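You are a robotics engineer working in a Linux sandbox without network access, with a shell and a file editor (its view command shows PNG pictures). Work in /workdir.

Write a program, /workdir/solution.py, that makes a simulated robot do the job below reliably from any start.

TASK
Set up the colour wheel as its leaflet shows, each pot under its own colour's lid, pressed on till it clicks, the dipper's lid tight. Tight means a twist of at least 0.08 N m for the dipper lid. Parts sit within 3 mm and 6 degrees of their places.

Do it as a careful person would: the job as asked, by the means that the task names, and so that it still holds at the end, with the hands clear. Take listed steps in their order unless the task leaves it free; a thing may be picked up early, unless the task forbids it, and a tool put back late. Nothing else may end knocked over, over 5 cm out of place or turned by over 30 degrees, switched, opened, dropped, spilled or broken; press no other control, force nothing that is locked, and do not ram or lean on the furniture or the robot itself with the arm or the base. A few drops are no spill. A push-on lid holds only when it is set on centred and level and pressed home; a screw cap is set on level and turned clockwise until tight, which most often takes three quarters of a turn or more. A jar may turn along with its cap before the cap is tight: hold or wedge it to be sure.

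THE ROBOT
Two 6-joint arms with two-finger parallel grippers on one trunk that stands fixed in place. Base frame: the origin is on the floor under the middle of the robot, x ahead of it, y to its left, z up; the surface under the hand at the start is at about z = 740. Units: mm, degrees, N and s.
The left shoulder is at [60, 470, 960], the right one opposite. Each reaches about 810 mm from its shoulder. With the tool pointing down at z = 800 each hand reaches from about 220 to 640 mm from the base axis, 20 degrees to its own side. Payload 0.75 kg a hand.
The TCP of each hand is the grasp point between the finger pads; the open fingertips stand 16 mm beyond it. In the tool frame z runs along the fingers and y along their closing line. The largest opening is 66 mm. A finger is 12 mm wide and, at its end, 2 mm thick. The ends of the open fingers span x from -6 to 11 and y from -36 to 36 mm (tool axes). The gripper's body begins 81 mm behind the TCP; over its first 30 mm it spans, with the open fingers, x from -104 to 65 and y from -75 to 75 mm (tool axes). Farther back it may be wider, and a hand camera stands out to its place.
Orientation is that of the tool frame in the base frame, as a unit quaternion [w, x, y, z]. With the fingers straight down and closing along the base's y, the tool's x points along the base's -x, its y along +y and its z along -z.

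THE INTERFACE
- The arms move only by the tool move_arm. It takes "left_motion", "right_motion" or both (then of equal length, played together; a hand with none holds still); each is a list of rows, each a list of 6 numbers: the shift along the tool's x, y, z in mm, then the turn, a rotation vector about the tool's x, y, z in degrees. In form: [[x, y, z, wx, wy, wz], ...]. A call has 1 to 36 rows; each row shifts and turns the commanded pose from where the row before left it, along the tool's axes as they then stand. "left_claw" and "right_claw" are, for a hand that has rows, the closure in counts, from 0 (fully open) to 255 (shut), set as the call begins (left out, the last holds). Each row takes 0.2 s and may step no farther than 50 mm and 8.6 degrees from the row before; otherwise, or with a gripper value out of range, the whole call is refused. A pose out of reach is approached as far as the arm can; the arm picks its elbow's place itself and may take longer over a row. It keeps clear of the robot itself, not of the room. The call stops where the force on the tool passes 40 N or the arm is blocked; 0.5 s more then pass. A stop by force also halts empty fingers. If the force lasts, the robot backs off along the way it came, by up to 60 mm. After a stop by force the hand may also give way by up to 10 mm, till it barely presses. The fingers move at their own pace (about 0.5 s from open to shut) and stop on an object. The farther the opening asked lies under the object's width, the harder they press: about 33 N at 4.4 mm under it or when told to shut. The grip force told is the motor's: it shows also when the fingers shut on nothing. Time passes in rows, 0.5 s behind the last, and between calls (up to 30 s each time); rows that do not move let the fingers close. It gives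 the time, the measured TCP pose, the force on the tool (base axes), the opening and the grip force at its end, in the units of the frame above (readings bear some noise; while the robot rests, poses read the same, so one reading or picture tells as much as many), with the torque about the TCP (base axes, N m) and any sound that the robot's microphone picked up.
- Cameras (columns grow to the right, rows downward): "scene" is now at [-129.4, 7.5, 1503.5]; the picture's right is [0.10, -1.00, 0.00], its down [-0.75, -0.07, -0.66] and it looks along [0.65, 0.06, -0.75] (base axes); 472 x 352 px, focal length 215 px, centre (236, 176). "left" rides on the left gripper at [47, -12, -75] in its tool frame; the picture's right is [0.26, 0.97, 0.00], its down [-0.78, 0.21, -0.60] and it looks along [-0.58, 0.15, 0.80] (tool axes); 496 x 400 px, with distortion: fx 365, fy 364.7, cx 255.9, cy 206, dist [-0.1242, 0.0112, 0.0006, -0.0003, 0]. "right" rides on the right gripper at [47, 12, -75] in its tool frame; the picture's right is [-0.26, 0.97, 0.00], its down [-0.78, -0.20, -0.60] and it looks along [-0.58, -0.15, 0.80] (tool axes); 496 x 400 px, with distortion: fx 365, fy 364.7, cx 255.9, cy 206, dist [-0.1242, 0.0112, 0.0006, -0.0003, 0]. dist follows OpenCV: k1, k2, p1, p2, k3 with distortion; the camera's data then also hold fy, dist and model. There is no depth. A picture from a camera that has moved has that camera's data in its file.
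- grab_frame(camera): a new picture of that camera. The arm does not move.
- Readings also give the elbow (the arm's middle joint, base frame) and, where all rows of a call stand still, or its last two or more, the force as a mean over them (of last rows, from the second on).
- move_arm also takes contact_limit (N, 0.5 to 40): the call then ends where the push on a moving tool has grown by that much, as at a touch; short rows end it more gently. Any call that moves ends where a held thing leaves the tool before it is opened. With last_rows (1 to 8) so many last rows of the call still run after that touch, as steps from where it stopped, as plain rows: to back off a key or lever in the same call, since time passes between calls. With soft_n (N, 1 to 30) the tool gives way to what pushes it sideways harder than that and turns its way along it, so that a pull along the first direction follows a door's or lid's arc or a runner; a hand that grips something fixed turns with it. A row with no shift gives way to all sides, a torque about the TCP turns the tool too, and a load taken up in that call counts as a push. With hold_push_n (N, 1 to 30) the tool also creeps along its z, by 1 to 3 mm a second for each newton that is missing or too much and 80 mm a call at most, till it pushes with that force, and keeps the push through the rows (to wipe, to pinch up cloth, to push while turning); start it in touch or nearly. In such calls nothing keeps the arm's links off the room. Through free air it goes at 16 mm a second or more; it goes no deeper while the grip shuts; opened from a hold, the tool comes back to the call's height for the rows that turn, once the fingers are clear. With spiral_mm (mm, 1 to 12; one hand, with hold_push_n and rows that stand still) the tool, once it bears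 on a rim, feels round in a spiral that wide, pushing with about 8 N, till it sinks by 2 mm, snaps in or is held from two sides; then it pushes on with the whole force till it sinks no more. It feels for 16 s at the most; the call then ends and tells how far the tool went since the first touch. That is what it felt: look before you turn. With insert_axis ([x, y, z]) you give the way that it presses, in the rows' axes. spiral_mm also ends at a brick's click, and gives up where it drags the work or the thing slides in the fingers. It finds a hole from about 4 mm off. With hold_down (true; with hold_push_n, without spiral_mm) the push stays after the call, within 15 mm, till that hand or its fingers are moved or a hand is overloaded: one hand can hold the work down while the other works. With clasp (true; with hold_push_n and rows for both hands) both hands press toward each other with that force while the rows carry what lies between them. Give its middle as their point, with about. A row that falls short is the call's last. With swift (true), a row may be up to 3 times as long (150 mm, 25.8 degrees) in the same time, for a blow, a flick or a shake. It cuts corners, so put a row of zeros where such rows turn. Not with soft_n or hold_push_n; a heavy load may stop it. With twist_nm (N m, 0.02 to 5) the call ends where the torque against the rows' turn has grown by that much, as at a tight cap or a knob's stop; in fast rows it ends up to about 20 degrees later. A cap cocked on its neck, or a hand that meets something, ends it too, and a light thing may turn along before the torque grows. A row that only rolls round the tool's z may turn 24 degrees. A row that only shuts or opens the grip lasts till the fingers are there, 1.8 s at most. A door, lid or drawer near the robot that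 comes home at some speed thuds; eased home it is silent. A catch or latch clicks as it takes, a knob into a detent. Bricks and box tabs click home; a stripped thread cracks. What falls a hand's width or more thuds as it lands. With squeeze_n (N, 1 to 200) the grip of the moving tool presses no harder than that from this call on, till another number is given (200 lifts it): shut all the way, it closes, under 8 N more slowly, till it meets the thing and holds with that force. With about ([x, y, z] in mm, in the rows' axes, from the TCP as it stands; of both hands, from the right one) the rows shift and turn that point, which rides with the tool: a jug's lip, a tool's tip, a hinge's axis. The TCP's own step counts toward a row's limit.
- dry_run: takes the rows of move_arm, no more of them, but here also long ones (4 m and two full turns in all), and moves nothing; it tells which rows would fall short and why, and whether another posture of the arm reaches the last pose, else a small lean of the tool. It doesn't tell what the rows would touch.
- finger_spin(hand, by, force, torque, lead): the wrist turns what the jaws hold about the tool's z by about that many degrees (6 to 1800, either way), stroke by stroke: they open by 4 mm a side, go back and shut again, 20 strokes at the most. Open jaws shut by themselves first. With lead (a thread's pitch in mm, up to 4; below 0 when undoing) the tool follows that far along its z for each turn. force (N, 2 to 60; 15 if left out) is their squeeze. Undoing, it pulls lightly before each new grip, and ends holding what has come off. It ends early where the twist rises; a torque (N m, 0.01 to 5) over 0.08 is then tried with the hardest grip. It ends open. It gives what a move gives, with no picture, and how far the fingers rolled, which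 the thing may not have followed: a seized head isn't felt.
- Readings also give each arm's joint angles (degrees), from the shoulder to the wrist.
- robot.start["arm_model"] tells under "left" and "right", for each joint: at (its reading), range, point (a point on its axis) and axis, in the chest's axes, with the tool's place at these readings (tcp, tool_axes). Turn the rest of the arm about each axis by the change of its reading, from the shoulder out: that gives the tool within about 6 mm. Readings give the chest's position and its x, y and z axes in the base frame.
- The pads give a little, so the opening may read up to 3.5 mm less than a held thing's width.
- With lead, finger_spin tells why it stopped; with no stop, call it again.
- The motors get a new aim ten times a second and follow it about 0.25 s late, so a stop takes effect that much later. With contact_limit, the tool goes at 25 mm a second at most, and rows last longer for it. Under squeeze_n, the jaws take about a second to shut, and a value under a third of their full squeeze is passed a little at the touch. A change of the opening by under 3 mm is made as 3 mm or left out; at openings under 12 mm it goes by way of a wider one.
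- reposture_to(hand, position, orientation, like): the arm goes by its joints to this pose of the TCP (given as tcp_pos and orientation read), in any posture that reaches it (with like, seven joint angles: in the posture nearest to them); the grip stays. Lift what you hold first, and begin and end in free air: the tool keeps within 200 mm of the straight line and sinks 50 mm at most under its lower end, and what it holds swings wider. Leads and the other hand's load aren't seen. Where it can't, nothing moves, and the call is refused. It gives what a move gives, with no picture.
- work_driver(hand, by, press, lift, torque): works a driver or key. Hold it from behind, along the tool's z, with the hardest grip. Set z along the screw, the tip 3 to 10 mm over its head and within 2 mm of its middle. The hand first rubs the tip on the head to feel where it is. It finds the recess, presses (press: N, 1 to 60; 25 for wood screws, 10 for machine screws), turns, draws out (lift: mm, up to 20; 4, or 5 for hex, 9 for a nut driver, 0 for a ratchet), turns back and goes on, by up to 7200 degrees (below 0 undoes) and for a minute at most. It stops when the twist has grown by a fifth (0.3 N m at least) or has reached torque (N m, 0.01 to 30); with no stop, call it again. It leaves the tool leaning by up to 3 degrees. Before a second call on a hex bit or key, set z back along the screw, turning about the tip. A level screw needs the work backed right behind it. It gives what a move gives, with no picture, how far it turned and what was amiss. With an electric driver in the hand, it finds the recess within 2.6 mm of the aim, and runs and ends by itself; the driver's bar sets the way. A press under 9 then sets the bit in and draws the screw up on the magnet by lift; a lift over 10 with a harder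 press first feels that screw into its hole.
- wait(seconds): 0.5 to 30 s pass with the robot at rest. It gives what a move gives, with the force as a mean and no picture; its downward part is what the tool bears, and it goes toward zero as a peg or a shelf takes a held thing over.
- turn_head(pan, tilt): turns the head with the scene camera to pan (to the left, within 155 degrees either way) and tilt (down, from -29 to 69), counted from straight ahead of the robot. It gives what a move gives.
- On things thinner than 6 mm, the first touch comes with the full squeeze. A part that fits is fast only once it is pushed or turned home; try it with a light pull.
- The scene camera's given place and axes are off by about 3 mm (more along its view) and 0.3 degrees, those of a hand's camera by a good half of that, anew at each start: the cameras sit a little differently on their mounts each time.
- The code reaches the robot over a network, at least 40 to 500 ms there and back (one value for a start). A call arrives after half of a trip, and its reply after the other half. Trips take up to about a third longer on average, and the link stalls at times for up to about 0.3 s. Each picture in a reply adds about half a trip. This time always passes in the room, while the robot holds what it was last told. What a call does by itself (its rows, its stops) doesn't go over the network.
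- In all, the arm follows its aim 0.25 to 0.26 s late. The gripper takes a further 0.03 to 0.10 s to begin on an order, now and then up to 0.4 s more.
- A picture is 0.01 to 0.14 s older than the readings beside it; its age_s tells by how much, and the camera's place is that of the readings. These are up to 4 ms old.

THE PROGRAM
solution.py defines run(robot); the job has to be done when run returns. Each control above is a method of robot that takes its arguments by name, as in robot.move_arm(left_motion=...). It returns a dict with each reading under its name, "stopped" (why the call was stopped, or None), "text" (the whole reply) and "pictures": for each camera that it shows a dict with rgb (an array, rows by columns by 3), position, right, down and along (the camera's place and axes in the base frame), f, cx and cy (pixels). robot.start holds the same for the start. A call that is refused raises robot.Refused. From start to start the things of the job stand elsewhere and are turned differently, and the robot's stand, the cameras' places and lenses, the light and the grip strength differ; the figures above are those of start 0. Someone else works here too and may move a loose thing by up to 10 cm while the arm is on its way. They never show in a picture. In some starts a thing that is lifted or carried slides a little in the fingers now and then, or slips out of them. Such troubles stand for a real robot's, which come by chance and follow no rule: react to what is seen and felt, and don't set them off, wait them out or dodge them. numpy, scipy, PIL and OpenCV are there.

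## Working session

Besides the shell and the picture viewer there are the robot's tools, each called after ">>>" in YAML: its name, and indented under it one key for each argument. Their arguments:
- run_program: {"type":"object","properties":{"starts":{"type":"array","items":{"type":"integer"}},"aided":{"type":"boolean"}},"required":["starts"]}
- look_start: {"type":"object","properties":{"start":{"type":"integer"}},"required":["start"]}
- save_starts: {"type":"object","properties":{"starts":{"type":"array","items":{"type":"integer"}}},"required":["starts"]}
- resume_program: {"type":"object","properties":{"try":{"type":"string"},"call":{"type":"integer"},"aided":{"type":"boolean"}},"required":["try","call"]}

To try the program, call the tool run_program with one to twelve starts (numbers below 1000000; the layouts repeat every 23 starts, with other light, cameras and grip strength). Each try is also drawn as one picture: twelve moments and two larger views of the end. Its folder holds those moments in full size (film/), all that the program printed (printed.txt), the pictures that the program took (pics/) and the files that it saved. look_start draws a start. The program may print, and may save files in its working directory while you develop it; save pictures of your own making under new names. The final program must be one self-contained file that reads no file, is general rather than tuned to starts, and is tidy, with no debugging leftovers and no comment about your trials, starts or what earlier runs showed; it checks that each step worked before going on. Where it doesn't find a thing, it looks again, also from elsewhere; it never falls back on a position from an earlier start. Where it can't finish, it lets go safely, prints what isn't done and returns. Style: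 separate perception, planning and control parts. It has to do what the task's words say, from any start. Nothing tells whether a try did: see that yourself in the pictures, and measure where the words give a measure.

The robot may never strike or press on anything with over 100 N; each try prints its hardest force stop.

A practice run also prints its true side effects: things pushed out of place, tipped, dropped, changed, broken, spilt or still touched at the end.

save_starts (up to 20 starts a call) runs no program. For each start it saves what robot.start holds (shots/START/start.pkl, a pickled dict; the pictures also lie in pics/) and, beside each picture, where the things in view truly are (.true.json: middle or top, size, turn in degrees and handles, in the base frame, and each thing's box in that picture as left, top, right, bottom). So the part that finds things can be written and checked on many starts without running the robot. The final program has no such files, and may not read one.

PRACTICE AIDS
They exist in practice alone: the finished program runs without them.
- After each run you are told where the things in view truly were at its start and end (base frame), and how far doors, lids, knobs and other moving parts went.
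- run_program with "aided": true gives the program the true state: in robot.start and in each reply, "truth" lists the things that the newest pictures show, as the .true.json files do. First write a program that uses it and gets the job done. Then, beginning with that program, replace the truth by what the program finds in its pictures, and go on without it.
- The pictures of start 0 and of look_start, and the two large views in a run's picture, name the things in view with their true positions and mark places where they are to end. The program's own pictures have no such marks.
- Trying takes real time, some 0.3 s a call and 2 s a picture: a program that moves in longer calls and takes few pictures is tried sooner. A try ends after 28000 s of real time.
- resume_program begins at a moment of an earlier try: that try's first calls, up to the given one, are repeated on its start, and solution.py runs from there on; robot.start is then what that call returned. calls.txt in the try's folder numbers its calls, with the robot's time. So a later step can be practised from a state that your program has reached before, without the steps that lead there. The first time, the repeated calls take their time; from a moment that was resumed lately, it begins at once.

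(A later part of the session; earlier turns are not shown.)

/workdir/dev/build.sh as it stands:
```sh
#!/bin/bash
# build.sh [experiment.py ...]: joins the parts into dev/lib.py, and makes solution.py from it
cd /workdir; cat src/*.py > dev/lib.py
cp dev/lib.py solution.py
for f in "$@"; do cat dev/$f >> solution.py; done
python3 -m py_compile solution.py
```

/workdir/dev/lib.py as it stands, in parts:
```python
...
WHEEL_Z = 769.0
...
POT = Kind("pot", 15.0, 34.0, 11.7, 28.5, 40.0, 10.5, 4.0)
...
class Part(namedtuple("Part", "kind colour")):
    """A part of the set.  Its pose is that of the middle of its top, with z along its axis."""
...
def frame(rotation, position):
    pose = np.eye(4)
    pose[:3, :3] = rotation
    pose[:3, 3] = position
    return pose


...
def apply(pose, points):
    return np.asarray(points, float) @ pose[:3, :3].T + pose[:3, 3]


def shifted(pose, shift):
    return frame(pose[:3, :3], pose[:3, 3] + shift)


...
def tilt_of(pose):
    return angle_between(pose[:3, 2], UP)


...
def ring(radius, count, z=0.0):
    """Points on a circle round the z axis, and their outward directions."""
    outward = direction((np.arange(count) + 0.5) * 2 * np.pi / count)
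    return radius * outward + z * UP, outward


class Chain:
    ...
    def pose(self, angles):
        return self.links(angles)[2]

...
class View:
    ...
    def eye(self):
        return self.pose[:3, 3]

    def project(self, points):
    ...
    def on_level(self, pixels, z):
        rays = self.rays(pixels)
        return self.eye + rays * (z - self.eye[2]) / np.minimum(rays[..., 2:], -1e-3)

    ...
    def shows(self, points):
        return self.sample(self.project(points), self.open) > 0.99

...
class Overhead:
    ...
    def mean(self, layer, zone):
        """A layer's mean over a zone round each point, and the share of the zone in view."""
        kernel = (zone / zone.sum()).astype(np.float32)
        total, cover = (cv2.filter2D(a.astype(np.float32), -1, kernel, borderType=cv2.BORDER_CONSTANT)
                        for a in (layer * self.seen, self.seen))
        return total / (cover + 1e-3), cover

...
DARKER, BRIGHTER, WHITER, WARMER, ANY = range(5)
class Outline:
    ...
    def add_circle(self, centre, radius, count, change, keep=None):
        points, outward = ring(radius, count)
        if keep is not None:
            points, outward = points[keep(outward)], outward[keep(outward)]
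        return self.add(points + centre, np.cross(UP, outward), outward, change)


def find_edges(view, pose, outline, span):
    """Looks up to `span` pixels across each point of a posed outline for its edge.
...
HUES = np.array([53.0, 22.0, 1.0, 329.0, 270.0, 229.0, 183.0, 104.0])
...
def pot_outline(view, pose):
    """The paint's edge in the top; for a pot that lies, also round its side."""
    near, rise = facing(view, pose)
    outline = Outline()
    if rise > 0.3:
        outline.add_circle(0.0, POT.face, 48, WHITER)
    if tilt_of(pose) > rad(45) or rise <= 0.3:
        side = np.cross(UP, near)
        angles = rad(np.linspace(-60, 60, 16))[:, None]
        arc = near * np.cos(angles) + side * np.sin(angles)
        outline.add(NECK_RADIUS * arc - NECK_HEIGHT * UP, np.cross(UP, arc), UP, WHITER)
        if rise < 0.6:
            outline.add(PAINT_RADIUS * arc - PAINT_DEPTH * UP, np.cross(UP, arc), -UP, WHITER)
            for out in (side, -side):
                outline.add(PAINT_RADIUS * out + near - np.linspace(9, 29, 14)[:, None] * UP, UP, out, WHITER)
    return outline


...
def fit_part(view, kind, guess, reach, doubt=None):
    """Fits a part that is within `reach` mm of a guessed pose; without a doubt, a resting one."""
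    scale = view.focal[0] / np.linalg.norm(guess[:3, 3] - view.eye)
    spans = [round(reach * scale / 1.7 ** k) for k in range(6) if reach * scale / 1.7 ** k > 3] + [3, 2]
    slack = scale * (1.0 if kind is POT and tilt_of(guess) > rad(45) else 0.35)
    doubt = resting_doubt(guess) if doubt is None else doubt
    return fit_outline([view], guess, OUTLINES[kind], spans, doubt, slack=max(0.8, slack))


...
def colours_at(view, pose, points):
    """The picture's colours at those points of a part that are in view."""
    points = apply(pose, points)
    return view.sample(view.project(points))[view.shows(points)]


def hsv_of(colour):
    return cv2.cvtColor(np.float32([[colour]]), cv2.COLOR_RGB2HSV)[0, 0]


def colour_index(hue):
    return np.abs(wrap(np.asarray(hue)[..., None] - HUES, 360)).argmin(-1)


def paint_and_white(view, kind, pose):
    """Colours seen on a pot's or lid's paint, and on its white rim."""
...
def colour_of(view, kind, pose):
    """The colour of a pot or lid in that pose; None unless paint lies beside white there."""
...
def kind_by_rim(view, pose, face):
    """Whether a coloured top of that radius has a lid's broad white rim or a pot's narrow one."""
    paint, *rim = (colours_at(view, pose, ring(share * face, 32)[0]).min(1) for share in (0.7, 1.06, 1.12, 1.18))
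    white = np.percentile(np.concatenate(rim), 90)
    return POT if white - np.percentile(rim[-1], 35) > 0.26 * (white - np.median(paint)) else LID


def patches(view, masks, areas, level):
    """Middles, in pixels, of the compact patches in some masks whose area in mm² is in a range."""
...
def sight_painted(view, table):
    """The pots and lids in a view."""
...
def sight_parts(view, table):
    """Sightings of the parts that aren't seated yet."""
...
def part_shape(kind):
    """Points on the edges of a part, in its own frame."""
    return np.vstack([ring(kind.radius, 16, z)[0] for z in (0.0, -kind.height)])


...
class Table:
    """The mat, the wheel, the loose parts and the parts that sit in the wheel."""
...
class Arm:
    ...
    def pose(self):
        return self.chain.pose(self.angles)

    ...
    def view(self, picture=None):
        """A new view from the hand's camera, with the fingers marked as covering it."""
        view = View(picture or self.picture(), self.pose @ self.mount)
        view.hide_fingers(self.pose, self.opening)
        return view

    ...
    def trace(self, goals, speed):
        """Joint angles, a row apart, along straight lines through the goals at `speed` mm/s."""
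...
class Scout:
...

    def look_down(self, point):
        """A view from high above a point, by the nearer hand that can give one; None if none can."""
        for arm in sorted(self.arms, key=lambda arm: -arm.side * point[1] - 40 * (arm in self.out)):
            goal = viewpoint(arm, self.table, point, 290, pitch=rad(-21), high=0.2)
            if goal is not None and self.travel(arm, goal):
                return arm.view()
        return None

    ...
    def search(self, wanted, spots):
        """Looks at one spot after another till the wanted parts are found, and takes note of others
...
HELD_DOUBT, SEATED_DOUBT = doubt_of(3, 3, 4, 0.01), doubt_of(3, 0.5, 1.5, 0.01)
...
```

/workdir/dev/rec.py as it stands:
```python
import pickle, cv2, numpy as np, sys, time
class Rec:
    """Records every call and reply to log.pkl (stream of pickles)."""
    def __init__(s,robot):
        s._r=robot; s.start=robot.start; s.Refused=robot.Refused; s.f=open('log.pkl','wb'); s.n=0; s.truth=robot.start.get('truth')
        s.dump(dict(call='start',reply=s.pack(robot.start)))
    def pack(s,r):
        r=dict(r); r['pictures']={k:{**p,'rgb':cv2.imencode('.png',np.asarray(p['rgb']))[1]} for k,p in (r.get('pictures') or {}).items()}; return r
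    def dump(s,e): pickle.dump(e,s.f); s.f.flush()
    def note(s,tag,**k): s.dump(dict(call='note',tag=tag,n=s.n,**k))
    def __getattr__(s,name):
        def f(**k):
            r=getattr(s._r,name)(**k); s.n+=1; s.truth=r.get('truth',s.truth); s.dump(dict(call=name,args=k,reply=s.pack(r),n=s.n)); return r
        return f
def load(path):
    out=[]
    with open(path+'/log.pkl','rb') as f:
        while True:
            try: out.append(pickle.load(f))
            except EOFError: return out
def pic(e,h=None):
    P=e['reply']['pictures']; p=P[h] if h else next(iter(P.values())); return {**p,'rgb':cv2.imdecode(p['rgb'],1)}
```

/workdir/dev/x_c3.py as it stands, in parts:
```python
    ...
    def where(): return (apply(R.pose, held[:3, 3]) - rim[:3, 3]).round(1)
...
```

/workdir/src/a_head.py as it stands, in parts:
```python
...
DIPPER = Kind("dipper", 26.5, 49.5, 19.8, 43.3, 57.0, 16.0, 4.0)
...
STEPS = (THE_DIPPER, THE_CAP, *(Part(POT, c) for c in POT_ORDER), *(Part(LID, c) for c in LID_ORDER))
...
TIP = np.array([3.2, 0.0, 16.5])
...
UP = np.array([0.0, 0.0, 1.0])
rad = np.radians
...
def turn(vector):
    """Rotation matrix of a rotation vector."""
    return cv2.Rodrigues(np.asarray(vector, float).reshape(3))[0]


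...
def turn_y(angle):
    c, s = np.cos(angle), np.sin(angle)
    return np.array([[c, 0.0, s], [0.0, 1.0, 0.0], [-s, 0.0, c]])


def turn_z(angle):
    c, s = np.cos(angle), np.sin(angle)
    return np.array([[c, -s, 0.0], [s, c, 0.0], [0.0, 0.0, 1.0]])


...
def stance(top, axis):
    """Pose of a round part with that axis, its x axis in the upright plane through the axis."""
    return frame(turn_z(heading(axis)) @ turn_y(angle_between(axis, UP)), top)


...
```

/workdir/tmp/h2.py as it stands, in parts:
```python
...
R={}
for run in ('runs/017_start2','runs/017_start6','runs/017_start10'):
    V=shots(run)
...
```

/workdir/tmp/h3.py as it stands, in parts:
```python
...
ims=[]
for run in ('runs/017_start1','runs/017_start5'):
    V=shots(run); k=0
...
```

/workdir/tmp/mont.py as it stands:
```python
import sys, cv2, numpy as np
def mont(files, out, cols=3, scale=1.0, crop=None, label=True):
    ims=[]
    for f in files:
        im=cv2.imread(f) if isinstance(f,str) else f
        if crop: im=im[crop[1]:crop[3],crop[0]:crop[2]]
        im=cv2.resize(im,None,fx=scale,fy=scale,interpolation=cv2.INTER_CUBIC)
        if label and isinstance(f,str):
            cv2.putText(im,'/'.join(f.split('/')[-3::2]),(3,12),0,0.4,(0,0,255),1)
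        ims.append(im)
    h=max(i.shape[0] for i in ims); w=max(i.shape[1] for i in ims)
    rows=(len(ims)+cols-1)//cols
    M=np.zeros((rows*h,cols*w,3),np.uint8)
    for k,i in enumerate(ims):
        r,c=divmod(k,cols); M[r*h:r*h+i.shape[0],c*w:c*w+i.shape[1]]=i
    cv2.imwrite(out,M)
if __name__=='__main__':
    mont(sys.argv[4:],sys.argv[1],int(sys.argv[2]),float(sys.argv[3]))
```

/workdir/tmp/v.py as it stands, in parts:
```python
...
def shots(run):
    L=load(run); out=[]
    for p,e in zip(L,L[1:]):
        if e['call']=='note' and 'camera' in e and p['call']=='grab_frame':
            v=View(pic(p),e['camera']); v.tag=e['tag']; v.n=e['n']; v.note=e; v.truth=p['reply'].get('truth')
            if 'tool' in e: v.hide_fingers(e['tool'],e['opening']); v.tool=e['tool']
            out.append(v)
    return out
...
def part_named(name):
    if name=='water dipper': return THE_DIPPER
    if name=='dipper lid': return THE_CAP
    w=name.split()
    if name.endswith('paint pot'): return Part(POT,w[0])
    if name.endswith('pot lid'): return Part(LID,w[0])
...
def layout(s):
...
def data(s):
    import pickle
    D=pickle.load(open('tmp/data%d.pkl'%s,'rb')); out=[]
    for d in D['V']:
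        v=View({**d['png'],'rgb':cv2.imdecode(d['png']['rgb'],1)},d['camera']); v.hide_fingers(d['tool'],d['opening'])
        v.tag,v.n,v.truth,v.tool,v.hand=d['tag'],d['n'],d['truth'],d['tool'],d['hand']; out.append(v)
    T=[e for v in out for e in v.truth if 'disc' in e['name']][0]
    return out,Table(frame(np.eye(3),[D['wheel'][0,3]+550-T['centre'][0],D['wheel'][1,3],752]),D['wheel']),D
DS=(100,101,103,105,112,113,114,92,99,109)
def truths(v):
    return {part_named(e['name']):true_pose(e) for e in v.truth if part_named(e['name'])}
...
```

```bash
cd /workdir && cat > tmp/h5.py <<'E'
from v import *
import lib
for run in ('runs/017_start1','runs/017_start5'):
    V=shots(run); k=0
    t=layout(int(run[-1])); t.wheel[:2,3]+=[-3,-3]; t.mat[:2,3]+=[-3,-3]
    for v in V:
        T=truths(v); p=Part(POT,'yellow')
        if v.tag=='look_down' and p in T and v.shows(apply(T[p],ring(13,12)[0])).mean()>0.9 and k<6:
            k+=1; pix=v.project(T[p][None,:3,3])[0]
            hue, saturation, value = cv2.split(cv2.cvtColor(cv2.GaussianBlur(v.image, (0, 0), 0.7), cv2.COLOR_RGB2HSV))
            index = np.where(value > 40, colour_index(np.arange(361))[hue.astype(int)], -1)
            masks = [(index == k) & (saturation > least) for least in (0.62, 0.48, 0.34, 0.22, 0.13) for k in range(len(HUES))]
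            P=[q for q in patches(v,masks,(200,1300),WHEEL_Z) if np.linalg.norm(q-pix)<20]
            f=max((fit_part(v,POT,shifted(T[p],o),4.0) for o in ring(3,6)[0]),key=lambda f:f.matched)
            paint,white=paint_and_white(v,POT,f.pose); wood=colours_at(v,f.pose,ring(30,12)[0])
            print(v.n,'patch',[(q-v.project(f.pose[None,:3,3])[0]).round() for q in P],'share %.2f'%f.share,colour_of(v,POT,f.pose),kind_by_rim(v,f.pose,POT.face).name,'paint',hsv_of(np.median(paint,0)),'wood',hsv_of(np.median(wood,0)),[(str(s.part),round(s.quality,2)) for s in sight_painted(v,t) if s.part.colour=='yellow'])
E
python3 tmp/h5.py
```

```text
60 patch [array([ 1., -0.])] share 0.52 None pot paint [ 56.92   0.61 236.85] wood [ 34.3    0.42 210.41] []
62 patch [array([ 1., -1.]), array([-2., -6.])] share 0.60 yellow pot paint [ 53.28   0.72 247.64] wood [ 35.99   0.44 212.38] []
64 patch [array([-3., -2.])] share 0.58 yellow pot paint [ 60.08   0.43 249.21] wood [ 38.46   0.38 239.37] []
74 patch [array([-0.,  0.])] share 0.58 yellow pot paint [ 59.97   0.62 255.  ] wood [ 31.58   0.46 246.97] []
94 patch [array([0., 1.])] share 0.62 yellow pot paint [ 54.31   0.71 254.82] wood [ 29.07   0.54 247.77] []
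104 patch [] share 0.52 None pot paint [ 61.82   0.31 239.  ] wood [ 45.76   0.3  234.08] []
50 patch [array([-6.,  4.]), array([-1.,  3.])] share 0.31 None pot paint [ 53.36   0.56 254.03] wood [ 33.32   0.44 231.59] []
60 patch [array([-3., 12.]), array([-8., 12.])] share 0.25 None pot paint [ 52.75   0.53 251.33] wood [ 33.04   0.45 224.35] []
108 patch [array([3., 5.])] share 0.40 None pot paint [ 52.91   0.64 239.5 ] wood [ 33.87   0.43 222.12] []
128 patch [array([-1., 12.])] share 0.31 None pot paint [ 44.9    0.41 243.57] wood [ 38.16   0.34 243.89] []
130 patch [array([-4., 10.]), array([-2.,  5.])] share 0.31 None pot paint [ 51.88   0.68 251.25] wood [ 33.59   0.45 228.8 ] []
132 patch [array([-0.,  1.]), array([-3., -3.])] share 0.54 None pot paint [ 53.16   0.69 231.66] wood [ 33.26   0.45 205.78] []
```

```bash
cd /workdir && cat > tmp/h5.py <<'E'
from v import *
import lib
ims=[]
for run in ('runs/017_start1','runs/017_start5'):
    V=shots(run); k=0
    t=layout(int(run[-1])); t.wheel[:2,3]+=[-3,-3]; t.mat[:2,3]+=[-3,-3]
    for v in V:
        T=truths(v); p=Part(POT,'yellow')
        if v.tag=='look_down' and p in T and v.shows(apply(T[p],ring(13,12)[0])).mean()>0.9 and k<4:
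            k+=1; pix=v.project(T[p][None,:3,3])[0]
            hue, saturation, value = cv2.split(cv2.cvtColor(cv2.GaussianBlur(v.image, (0, 0), 0.7), cv2.COLOR_RGB2HSV))
            index = np.where(value > 40, colour_index(np.arange(361))[hue.astype(int)], -1)
            masks = [(index == k) & (saturation > least) for least in (0.62, 0.48, 0.34, 0.22, 0.13) for k in range(len(HUES))]
            P=[q for q in patches(v,masks,(200,1300),WHEEL_Z) if np.linalg.norm(q-pix)<20]
            for q in P[:1]:
                f=fit_part(v,POT,frame(np.eye(3),v.on_level(q,774)),4.0)
                o=pot_outline(v,f.pose); px,nr,vis,found=find_edges(v,f.pose,o,2)
                e=((px-v.project(apply(f.pose,o.points)))*nr).sum(1)
                print(v.n,f.share,f.pose[:3,3],T[p][:3,3],np.where(found,e,9)[::2].round(1))
                c=v.project(f.pose[None,:3,3])[0].round().astype(int); im=v.image[c[1]-25:c[1]+25,c[0]-25:c[0]+25]
                if im.shape[:2]==(50,50) and k<3: ims+=[cv2.resize(x.astype(np.uint8),None,fx=5,fy=5,interpolation=cv2.INTER_NEAREST) for x in (im[...,::-1],im[...,[2,2,2]],im.mean(2)[...,None].repeat(3,2))]
mont(ims,'tmp/h5.png',6)
E
python3 tmp/h5.py
```

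```text
60 0.5 [378.59  10.89 773.98] [380.  12. 774.] [-0.4 -0.4 -0.2 -0.   0.   0.   0.1  0.  -0.1 -0.1 -0.4 -0.8 -1.1 -1.6 -1.7 -1.8 -1.7 -1.6 -1.6 -1.8 -1.6 -1.2 -1.1 -0.8]
62 0.6041666666666666 [377.21  12.53 773.97] [380.  12. 774.] [-0.8 -1.1 -1.1 -1.1 -1.4 -1.9 -1.7 -1.6 -1.6 -1.3 -0.8 -0.6 -0.3 -0.2 -0.2 -0.  -0.1 -0.   0.1 -0.  -0.2 -0.3 -0.3 -0.4]
64 0.5625 [377.67  11.42 773.96] [380.  12. 774.] [ 0.3  0.   0.1 -0.4 -0.2  0.  -0.1 -0.2 -0.6 -1.2 -1.4 -1.6 -2.1 -1.9 -1.9 -1.5 -1.6 -1.3 -1.  -0.5 -0.6 -0.3 -0.8  0.3]
74 0.5416666666666666 [378.25  12.5  773.97] [380.  12. 774.] [-1.1 -1.2 -1.3 -1.4 -1.3 -1.3 -1.2 -1.  -1.  -1.  -1.  -0.6 -0.3 -0.  -0.  -0.  -0.1 -0.1  0.1 -0.  -0.4 -0.7 -0.8 -0.8]
50 0.4791666666666667 [354.12 253.63 773.98] [347. 256. 774.] [-0.  -0.1  0.1  0.  -0.1 -0.1 -0.4 -0.9 -0.9 -1.1 -1.5 -1.5 -1.8 -1.9 -1.9 -2.  -1.6 -1.5 -0.9 -0.8 -0.7 -0.2 -0.1  0. ]
60 0.5625 [353.72 253.33 773.97] [347. 256. 774.] [-0.4 -0.5 -1.2 -1.5 -1.7 -1.7 -1.8 -1.7 -1.9 -1.9 -1.5 -1.2 -1.  -0.7 -0.5 -0.3 -0.   0.1  0.1  0.2 -0.  -0.2 -0.3 -0.6]
108 0.5208333333333334 [354.23 253.88 773.97] [347. 256. 774.] [-0.7 -0.9 -1.3 -1.5 -2.  -2.1 -2.  -1.9 -1.6 -1.3 -1.3 -1.1 -0.8 -0.6 -0.2 -0.1 -0.2 -0.1  0.1  0.1 -0.  -0.1 -0.3 -0.6]
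128 0.4583333333333333 [354.11 254.29 773.98] [347. 256. 774.] [ 0.2  0.3  0.1 -0.2  0.  -0.1 -0.5 -0.9 -0.9 -1.5 -1.9  9.   9.   9.   9.   9.  -1.8 -1.4 -1.2 -0.9 -0.5 -0.7 -0.2  0. ]
```

View /workdir/tmp/h5.png

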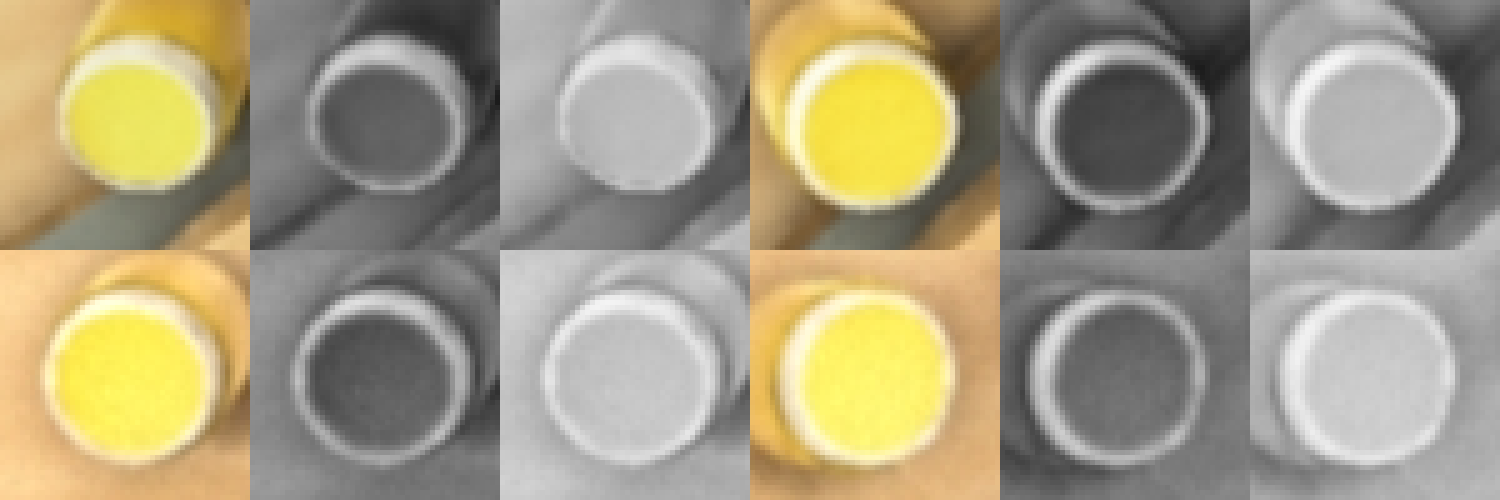

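```bash
cd /workdir && cat > tmp/f5.py <<'E'
"""Per-view detection rate on survey views of aided runs (errors judged against a fitted frame offset)."""
from v import *
import lib, collections
from multiprocessing import Pool
def table_of(run):
    L=load(run); S=[e for e in L if e['call']=='note' and e['tag']=='state']
    if S: return Table(S[0]['state']['mat'],S[0]['state']['wheel'])
    t=layout(int(run.split('start')[1])%23); t.wheel[:2,3]-=3; t.mat[:2,3]-=3; return Table(t.mat,t.wheel)
def test(name):
    if isinstance(name,int): V,t,_=data(name); V=[v for v in V if v.tag=='survey']
    else: V=[v for v in shots('runs/'+name) if v.tag=='look_down'][:15]; t=table_of('runs/'+name)
    C=collections.Counter(); msgs=[]
    for v in V:
        T=truths(v); S=sight_parts(v,t)
        for part,pose in T.items():
            if not v.shows(apply(pose,part_shape(part.kind))).all() or np.linalg.norm(pose[:3,3]-v.eye)>380: continue
            ok=any(s.part==part and np.linalg.norm(s.pose[:3,3]-pose[:3,3])<16 for s in S)
            k=part.kind.name+('L' if tilt_of(pose)>0.3 else ''); C[k,'n']+=1; C[k,'miss']+=not ok
            if not ok: msgs.append('%s %d miss %s'%(name,v.n,part))
        for s in S:
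            if s.part in T and np.linalg.norm(s.pose[:3,3]-T[s.part][:3,3])>22: C['false','n']+=1; msgs.append('%s %d false %s'%(name,v.n,s.part))
    return C,msgs
if __name__=='__main__':
    names=list(DS)+['017_start%d'%s for s in (1,2,3,5,6,10)]+sys.argv[1:]
    with Pool(2) as p: R=p.map(test,names,1)
    C=sum((r[0] for r in R),collections.Counter()); print(sorted(C.items())); print('; '.join(m for r in R for m in r[1]))
E
python3 - <<'E'
s=open('/workdir/src/c_parts.py').read()
s=s.replace('''    """The paint's edge in the top; for a pot that lies, also round its side."""''','''    """The paint's edge in the top, which blur draws in from afar; for a pot that lies, also the
    edges round its side."""''')
s=s.replace("        outline.add_circle(0.0, POT.face, 48, WHITER)","        outline.add_circle(0.0, POT.face - 0.0025 * max(0.0, np.linalg.norm(pose[:3, 3] - view.eye) - 140), 48, WHITER)")
s=s.replace("slack=max(0.8, slack))","slack=max(1.0, slack))")
open('/workdir/src/c_parts.py','w').write(s)
E
dev/build.sh hook.py; time OMP_NUM_THREADS=1 python3 tmp/f5.py
```

```text
[(('dipper', 'miss'), 3), (('dipper', 'n'), 25), (('false', 'n'), 3), (('lid', 'miss'), 2), (('lid', 'n'), 231), (('lidL', 'n'), 14), (('pot', 'n'), 297), (('potL', 'n'), 16)]
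101 46 miss dipper; 103 54 false pink pot; 105 46 miss dipper; 92 67 false pink pot; 99 46 miss dipper; 017_start1 72 miss pink lid; 017_start1 72 false red lid; 017_start2 74 miss pink lid
real	1m10.066s
user	2m13.279s
sys	0m2.547s
```

```bash
cd /workdir && cat > tmp/h8.py <<'E'
from v import *
import re
f=lambda t: np.array([float(x) for x in t.split()])
for run in ('runs/017_start6','runs/017_start10'):
    V={v.n:v for v in shots(run)}; lines=open(run+'/trace.txt').read().split('\n')
    for l,m in zip(lines,lines[1:]):
        if '< hover' in m and 'recognise' in l:
            n=int(l[:5]); v=V[n]; name=l.split('recognise ')[1].split(' [')[0]; part=[p for p in STEPS if str(p)==name][0]
            g=re.search(r'\[([^\]]*)\]<([\d.]+)@(-?\d+)',l); ax=turn_z(rad(float(g[3])))@turn_y(rad(float(g[2])))@UP; guess=stance(f(g[1]),ax)
            T=truths(v).get(part); tt=[e['tilt'] for e in v.truth if part_named(e['name'])==part]
            if part.kind is DIPPER: continue
            res=[]
            for sw in (0,10,-10,20,-20,32,-32):
                pinch=apply(v.tool,TIP-[0,0,part.kind.inset+2]); G=frame(turn(rad(sw)*v.tool[:3,1]),pinch)@shifted(guess,-pinch)
                fit=fit_part(v,part.kind,G,4.0,HELD_DOUBT); res.append((sw,round(fit.share,2),round(np.degrees(tilt_of(fit.pose)),1)))
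                if sw==0: d=v.tool[:3,:3].T@(fit.pose[:3,3]-guess[:3,3])
            if res[0][1]<0.95 or (tt and tt[0]>1) or np.abs(d).max()>1.5: print(run[-2:],n,name,tt,d,res)
E
python3 tmp/h8.py
```

```text
t6 143 dipper lid [] [-0.34  0.12  1.41] [(0, np.float64(0.78), np.float64(1.0)), (10, np.float64(0.67), np.float64(5.1)), (-10, np.float64(0.59), np.float64(6.6)), (20, np.float64(0.33), np.float64(19.2)), (-20, np.float64(0.38), np.float64(19.3)), (32, np.float64(0.32), np.float64(30.9)), (-32, np.float64(0.38), np.float64(31.7))]
t6 233 red pot [0] [-1.19 -0.21 -1.5 ] [(0, np.float64(0.86), np.float64(1.2)), (10, np.float64(0.42), np.float64(8.6)), (-10, np.float64(0.41), np.float64(10.5)), (20, np.float64(0.11), np.float64(19.6)), (-20, np.float64(0.37), np.float64(20.2)), (32, np.float64(0.25), np.float64(31.1)), (-32, np.float64(0.3), np.float64(32.1))]
t6 327 green pot [0] [-0.81 -0.16 -1.6 ] [(0, np.float64(0.93), np.float64(1.1)), (10, np.float64(0.5), np.float64(8.2)), (-10, np.float64(0.44), np.float64(7.9)), (20, np.float64(0.43), np.float64(19.8)), (-20, np.float64(0.21), np.float64(19.6)), (32, np.float64(0.32), np.float64(31.5)), (-32, np.float64(0.23), np.float64(31.9))]
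t6 372 blue pot [1] [-0.18 -0.41  0.87] [(0, np.float64(0.87), np.float64(0.5)), (10, np.float64(0.4), np.float64(8.3)), (-10, np.float64(0.56), np.float64(6.6)), (20, np.float64(0.43), np.float64(20.4)), (-20, np.float64(0.32), np.float64(19.9)), (32, np.float64(0.33), np.float64(32.1)), (-32, np.float64(0.2), np.float64(31.3))]
t6 402 purple pot [0] [ 0.21 -0.03  0.45] [(0, np.float64(0.88), np.float64(1.1)), (10, np.float64(0.44), np.float64(9.0)), (-10, np.float64(0.46), np.float64(9.7)), (20, np.float64(0.29), np.float64(19.3)), (-20, np.float64(0.38), np.float64(19.5)), (32, np.float64(0.17), np.float64(32.5)), (-32, np.float64(0.46), np.float64(32.0))]
t6 450 teal lid [1] [ 0.47  0.03 -0.33] [(0, np.float64(0.92), np.float64(0.8)), (10, np.float64(0.52), np.float64(7.5)), (-10, np.float64(0.56), np.float64(9.5)), (20, np.float64(0.2), np.float64(19.6)), (-20, np.float64(0.33), np.float64(18.6)), (32, np.float64(0.16), np.float64(32.4)), (-32, np.float64(0.25), np.float64(31.3))]
t6 473 blue lid [1] [ 0.35 -0.03  0.49] [(0, np.float64(0.94), np.float64(0.6)), (10, np.float64(0.94), np.float64(3.1)), (-10, np.float64(0.96), np.float64(2.5)), (20, np.float64(0.39), np.float64(19.4)), (-20, np.float64(0.65), np.float64(19.2)), (32, np.float64(0.18), np.float64(32.3)), (-32, np.float64(0.65), np.float64(31.3))]
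t6 502 purple lid [1] [-0.37 -0.   -0.64] [(0, np.float64(0.94), np.float64(1.1)), (10, np.float64(0.98), np.float64(0.5)), (-10, np.float64(0.58), np.float64(9.8)), (20, np.float64(0.21), np.float64(18.5)), (-20, np.float64(0.38), np.float64(19.6)), (32, np.float64(0.17), np.float64(31.0)), (-32, np.float64(0.27), np.float64(32.3))]
t6 551 pink lid [9] [ 1.14  0.3  -0.59] [(0, np.float64(0.73), np.float64(1.0)), (10, np.float64(0.96), np.float64(9.2)), (-10, np.float64(0.38), np.float64(9.0)), (20, np.float64(0.65), np.float64(14.2)), (-20, np.float64(0.33), np.float64(19.8)), (32, np.float64(0.23), np.float64(30.7)), (-32, np.float64(0.21), np.float64(31.9))]
t6 568 pink lid [24] [1.57 0.32 1.11] [(0, np.float64(0.29), np.float64(0.4)), (10, np.float64(0.35), np.float64(11.9)), (-10, np.float64(0.25), np.float64(9.8)), (20, np.float64(0.96), np.float64(23.7)), (-20, np.float64(0.25), np.float64(20.2)), (32, np.float64(0.98), np.float64(24.3)), (-32, np.float64(0.27), np.float64(32.2))]
t6 583 pink lid [26] [1.81 0.62 1.07] [(0, np.float64(0.23), np.float64(0.7)), (10, np.float64(0.33), np.float64(11.9)), (-10, np.float64(0.21), np.float64(9.6)), (20, np.float64(0.75), np.float64(22.2)), (-20, np.float64(0.29), np.float64(19.4)), (32, np.float64(0.96), np.float64(26.2)), (-32, np.float64(0.23), np.float64(31.8))]
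t6 601 pink lid [26] [-1.05 -0.01  0.04] [(0, np.float64(0.29), np.float64(0.1)), (10, np.float64(0.5), np.float64(13.9)), (-10, np.float64(0.25), np.float64(9.6)), (20, np.float64(0.53), np.float64(19.5)), (-20, np.float64(0.19), np.float64(19.4)), (32, np.float64(0.37), np.float64(33.7)), (-32, np.float64(0.17), np.float64(31.7))]
t6 717 yellow lid [3] [ 3.67  0.07 -0.55] [(0, np.float64(1.0), np.float64(2.3)), (10, np.float64(0.56), np.float64(9.4)), (-10, np.float64(0.73), np.float64(3.1)), (20, np.float64(0.21), np.float64(20.3)), (-20, np.float64(0.27), np.float64(18.2)), (32, np.float64(0.15), np.float64(32.9)), (-32, np.float64(0.27), np.float64(30.5))]
10 150 dipper lid [] [ 0.47 -0.21  1.02] [(0, np.float64(0.86), np.float64(0.7)), (10, np.float64(0.47), np.float64(6.4)), (-10, np.float64(0.86), np.float64(4.1)), (20, np.float64(0.33), np.float64(20.1)), (-20, np.float64(0.36), np.float64(18.5)), (32, np.float64(0.22), np.float64(31.0)), (-32, np.float64(0.29), np.float64(30.6))]
10 227 pink pot [1] [-2.02 -0.16 -0.7 ] [(0, np.float64(0.95), np.float64(0.7)), (10, np.float64(0.46), np.float64(8.3)), (-10, np.float64(0.44), np.float64(8.7)), (20, np.float64(0.46), np.float64(20.4)), (-20, np.float64(0.35), np.float64(20.8)), (32, np.float64(0.34), np.float64(31.0)), (-32, np.float64(0.17), np.float64(32.0))]
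10 245 pink pot [0] [0.5  0.03 0.22] [(0, np.float64(0.9), np.float64(0.3)), (10, np.float64(0.45), np.float64(9.7)), (-10, np.float64(0.64), np.float64(6.8)), (20, np.float64(0.38), np.float64(19.3)), (-20, np.float64(0.54), np.float64(18.4)), (32, np.float64(0.2), np.float64(31.7)), (-32, np.float64(0.42), np.float64(32.0))]
10 270 red pot [1] [-0.98 -0.25  0.08] [(0, np.float64(0.93), np.float64(1.3)), (10, np.float64(0.39), np.float64(8.7)), (-10, np.float64(0.5), np.float64(9.3)), (20, np.float64(0.34), np.float64(19.1)), (-20, np.float64(0.34), np.float64(20.5)), (32, np.float64(0.1), np.float64(32.4)), (-32, np.float64(0.35), np.float64(31.9))]
10 335 orange pot [0] [0.14 0.07 0.44] [(0, np.float64(0.83), np.float64(1.8)), (10, np.float64(0.49), np.float64(9.3)), (-10, np.float64(0.57), np.float64(9.5)), (20, np.float64(0.3), np.float64(20.5)), (-20, np.float64(0.41), np.float64(19.7)), (32, np.float64(0.22), np.float64(31.9)), (-32, np.float64(0.36), np.float64(32.0))]
10 352 orange pot [1] [ 0.06  0.1  -0.34] [(0, np.float64(0.88), np.float64(1.0)), (10, np.float64(0.4), np.float64(9.3)), (-10, np.float64(0.64), np.float64(6.1)), (20, np.float64(0.31), np.float64(19.3)), (-20, np.float64(0.4), np.float64(19.9)), (32, np.float64(0.18), np.float64(31.9)), (-32, np.float64(0.24), np.float64(32.2))]
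10 376 yellow pot [0] [ 0.56 -0.06  0.42] [(0, np.float64(0.9), np.float64(1.1)), (10, np.float64(0.51), np.float64(9.4)), (-10, np.float64(0.93), np.float64(4.2)), (20, np.float64(0.32), np.float64(19.2)), (-20, np.float64(0.44), np.float64(19.6)), (32, np.float64(0.23), np.float64(30.9)), (-32, np.float64(0.54), np.float64(32.5))]
10 400 yellow pot [1] [-0.22 -0.08 -0.36] [(0, np.float64(0.85), np.float64(1.7)), (10, np.float64(0.43), np.float64(8.6)), (-10, np.float64(0.52), np.float64(8.4)), (20, np.float64(0.4), np.float64(17.4)), (-20, np.float64(0.35), np.float64(19.6)), (32, np.float64(0.18), np.float64(32.0)), (-32, np.float64(0.41), np.float64(31.2))]
10 449 green pot [0] [-0.29  0.1   0.48] [(0, np.float64(0.93), np.float64(1.8)), (10, np.float64(0.37), np.float64(8.1)), (-10, np.float64(0.57), np.float64(9.3)), (20, np.float64(0.36), np.float64(19.2)), (-20, np.float64(0.4), np.float64(19.5)), (32, np.float64(0.27), np.float64(31.5)), (-32, np.float64(0.38), np.float64(31.8))]
10 470 teal pot [0] [-0.45  0.14  0.71] [(0, np.float64(0.83), np.float64(0.7)), (10, np.float64(0.33), np.float64(9.1)), (-10, np.float64(0.64), np.float64(7.7)), (20, np.float64(0.23), np.float64(19.7)), (-20, np.float64(0.38), np.float64(19.5)), (32, np.float64(0.17), np.float64(32.3)), (-32, np.float64(0.47), np.float64(32.0))]
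10 499 blue pot [0] [ 0.5  -0.06  0.11] [(0, np.float64(0.9), np.float64(0.3)), (10, np.float64(0.52), np.float64(8.0)), (-10, np.float64(0.54), np.float64(7.9)), (20, np.float64(0.34), np.float64(20.8)), (-20, np.float64(0.29), np.float64(19.0)), (32, np.float64(0.24), np.float64(31.4)), (-32, np.float64(0.34), np.float64(31.0))]
10 525 purple pot [1] [ 0.24 -0.01 -1.13] [(0, np.float64(0.9), np.float64(1.6)), (10, np.float64(0.53), np.float64(6.0)), (-10, np.float64(0.6), np.float64(9.9)), (20, np.float64(0.35), np.float64(18.9)), (-20, np.float64(0.37), np.float64(22.8)), (32, np.float64(0.21), np.float64(31.6)), (-32, np.float64(0.31), np.float64(31.8))]
10 575 teal lid [] [1.04 0.06 0.03] [(0, np.float64(0.94), np.float64(0.8)), (10, np.float64(0.54), np.float64(7.9)), (-10, np.float64(0.94), np.float64(0.9)), (20, np.float64(0.23), np.float64(19.8)), (-20, np.float64(0.31), np.float64(18.6)), (32, np.float64(0.15), np.float64(32.4)), (-32, np.float64(0.25), np.float64(31.1))]
10 609 blue lid [1] [ 0.2   0.04 -0.  ] [(0, np.float64(0.94), np.float64(0.5)), (10, np.float64(0.55), np.float64(7.4)), (-10, np.float64(0.94), np.float64(1.6)), (20, np.float64(0.27), np.float64(19.5)), (-20, np.float64(0.52), np.float64(18.0)), (32, np.float64(0.19), np.float64(31.9)), (-32, np.float64(0.35), np.float64(31.3))]
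10 639 purple lid [2] [ 1.23  0.12 -1.26] [(0, np.float64(1.0), np.float64(1.3)), (10, np.float64(0.56), np.float64(8.3)), (-10, np.float64(1.0), np.float64(1.9)), (20, np.float64(0.29), np.float64(19.1)), (-20, np.float64(0.52), np.float64(18.1)), (32, np.float64(0.21), np.float64(32.1)), (-32, np.float64(0.44), np.float64(31.4))]
10 712 red lid [1] [-0.82  0.08 -2.66] [(0, np.float64(0.94), np.float64(1.4)), (10, np.float64(0.46), np.float64(7.1)), (-10, np.float64(0.62), np.float64(10.3)), (20, np.float64(0.25), np.float64(18.2)), (-20, np.float64(0.29), np.float64(19.6)), (32, np.float64(0.08), np.float64(30.5)), (-32, np.float64(0.29), np.float64(32.5))]
10 790 yellow lid [2] [ 0.3   0.13 -1.09] [(0, np.float64(0.94), np.float64(1.3)), (10, np.float64(0.54), np.float64(7.5)), (-10, np.float64(0.62), np.float64(6.8)), (20, np.float64(0.23), np.float64(20.3)), (-20, np.float64(0.25), np.float64(18.6)), (32, np.float64(0.21), np.float64(31.8)), (-32, np.float64(0.27), np.float64(30.8))]
```

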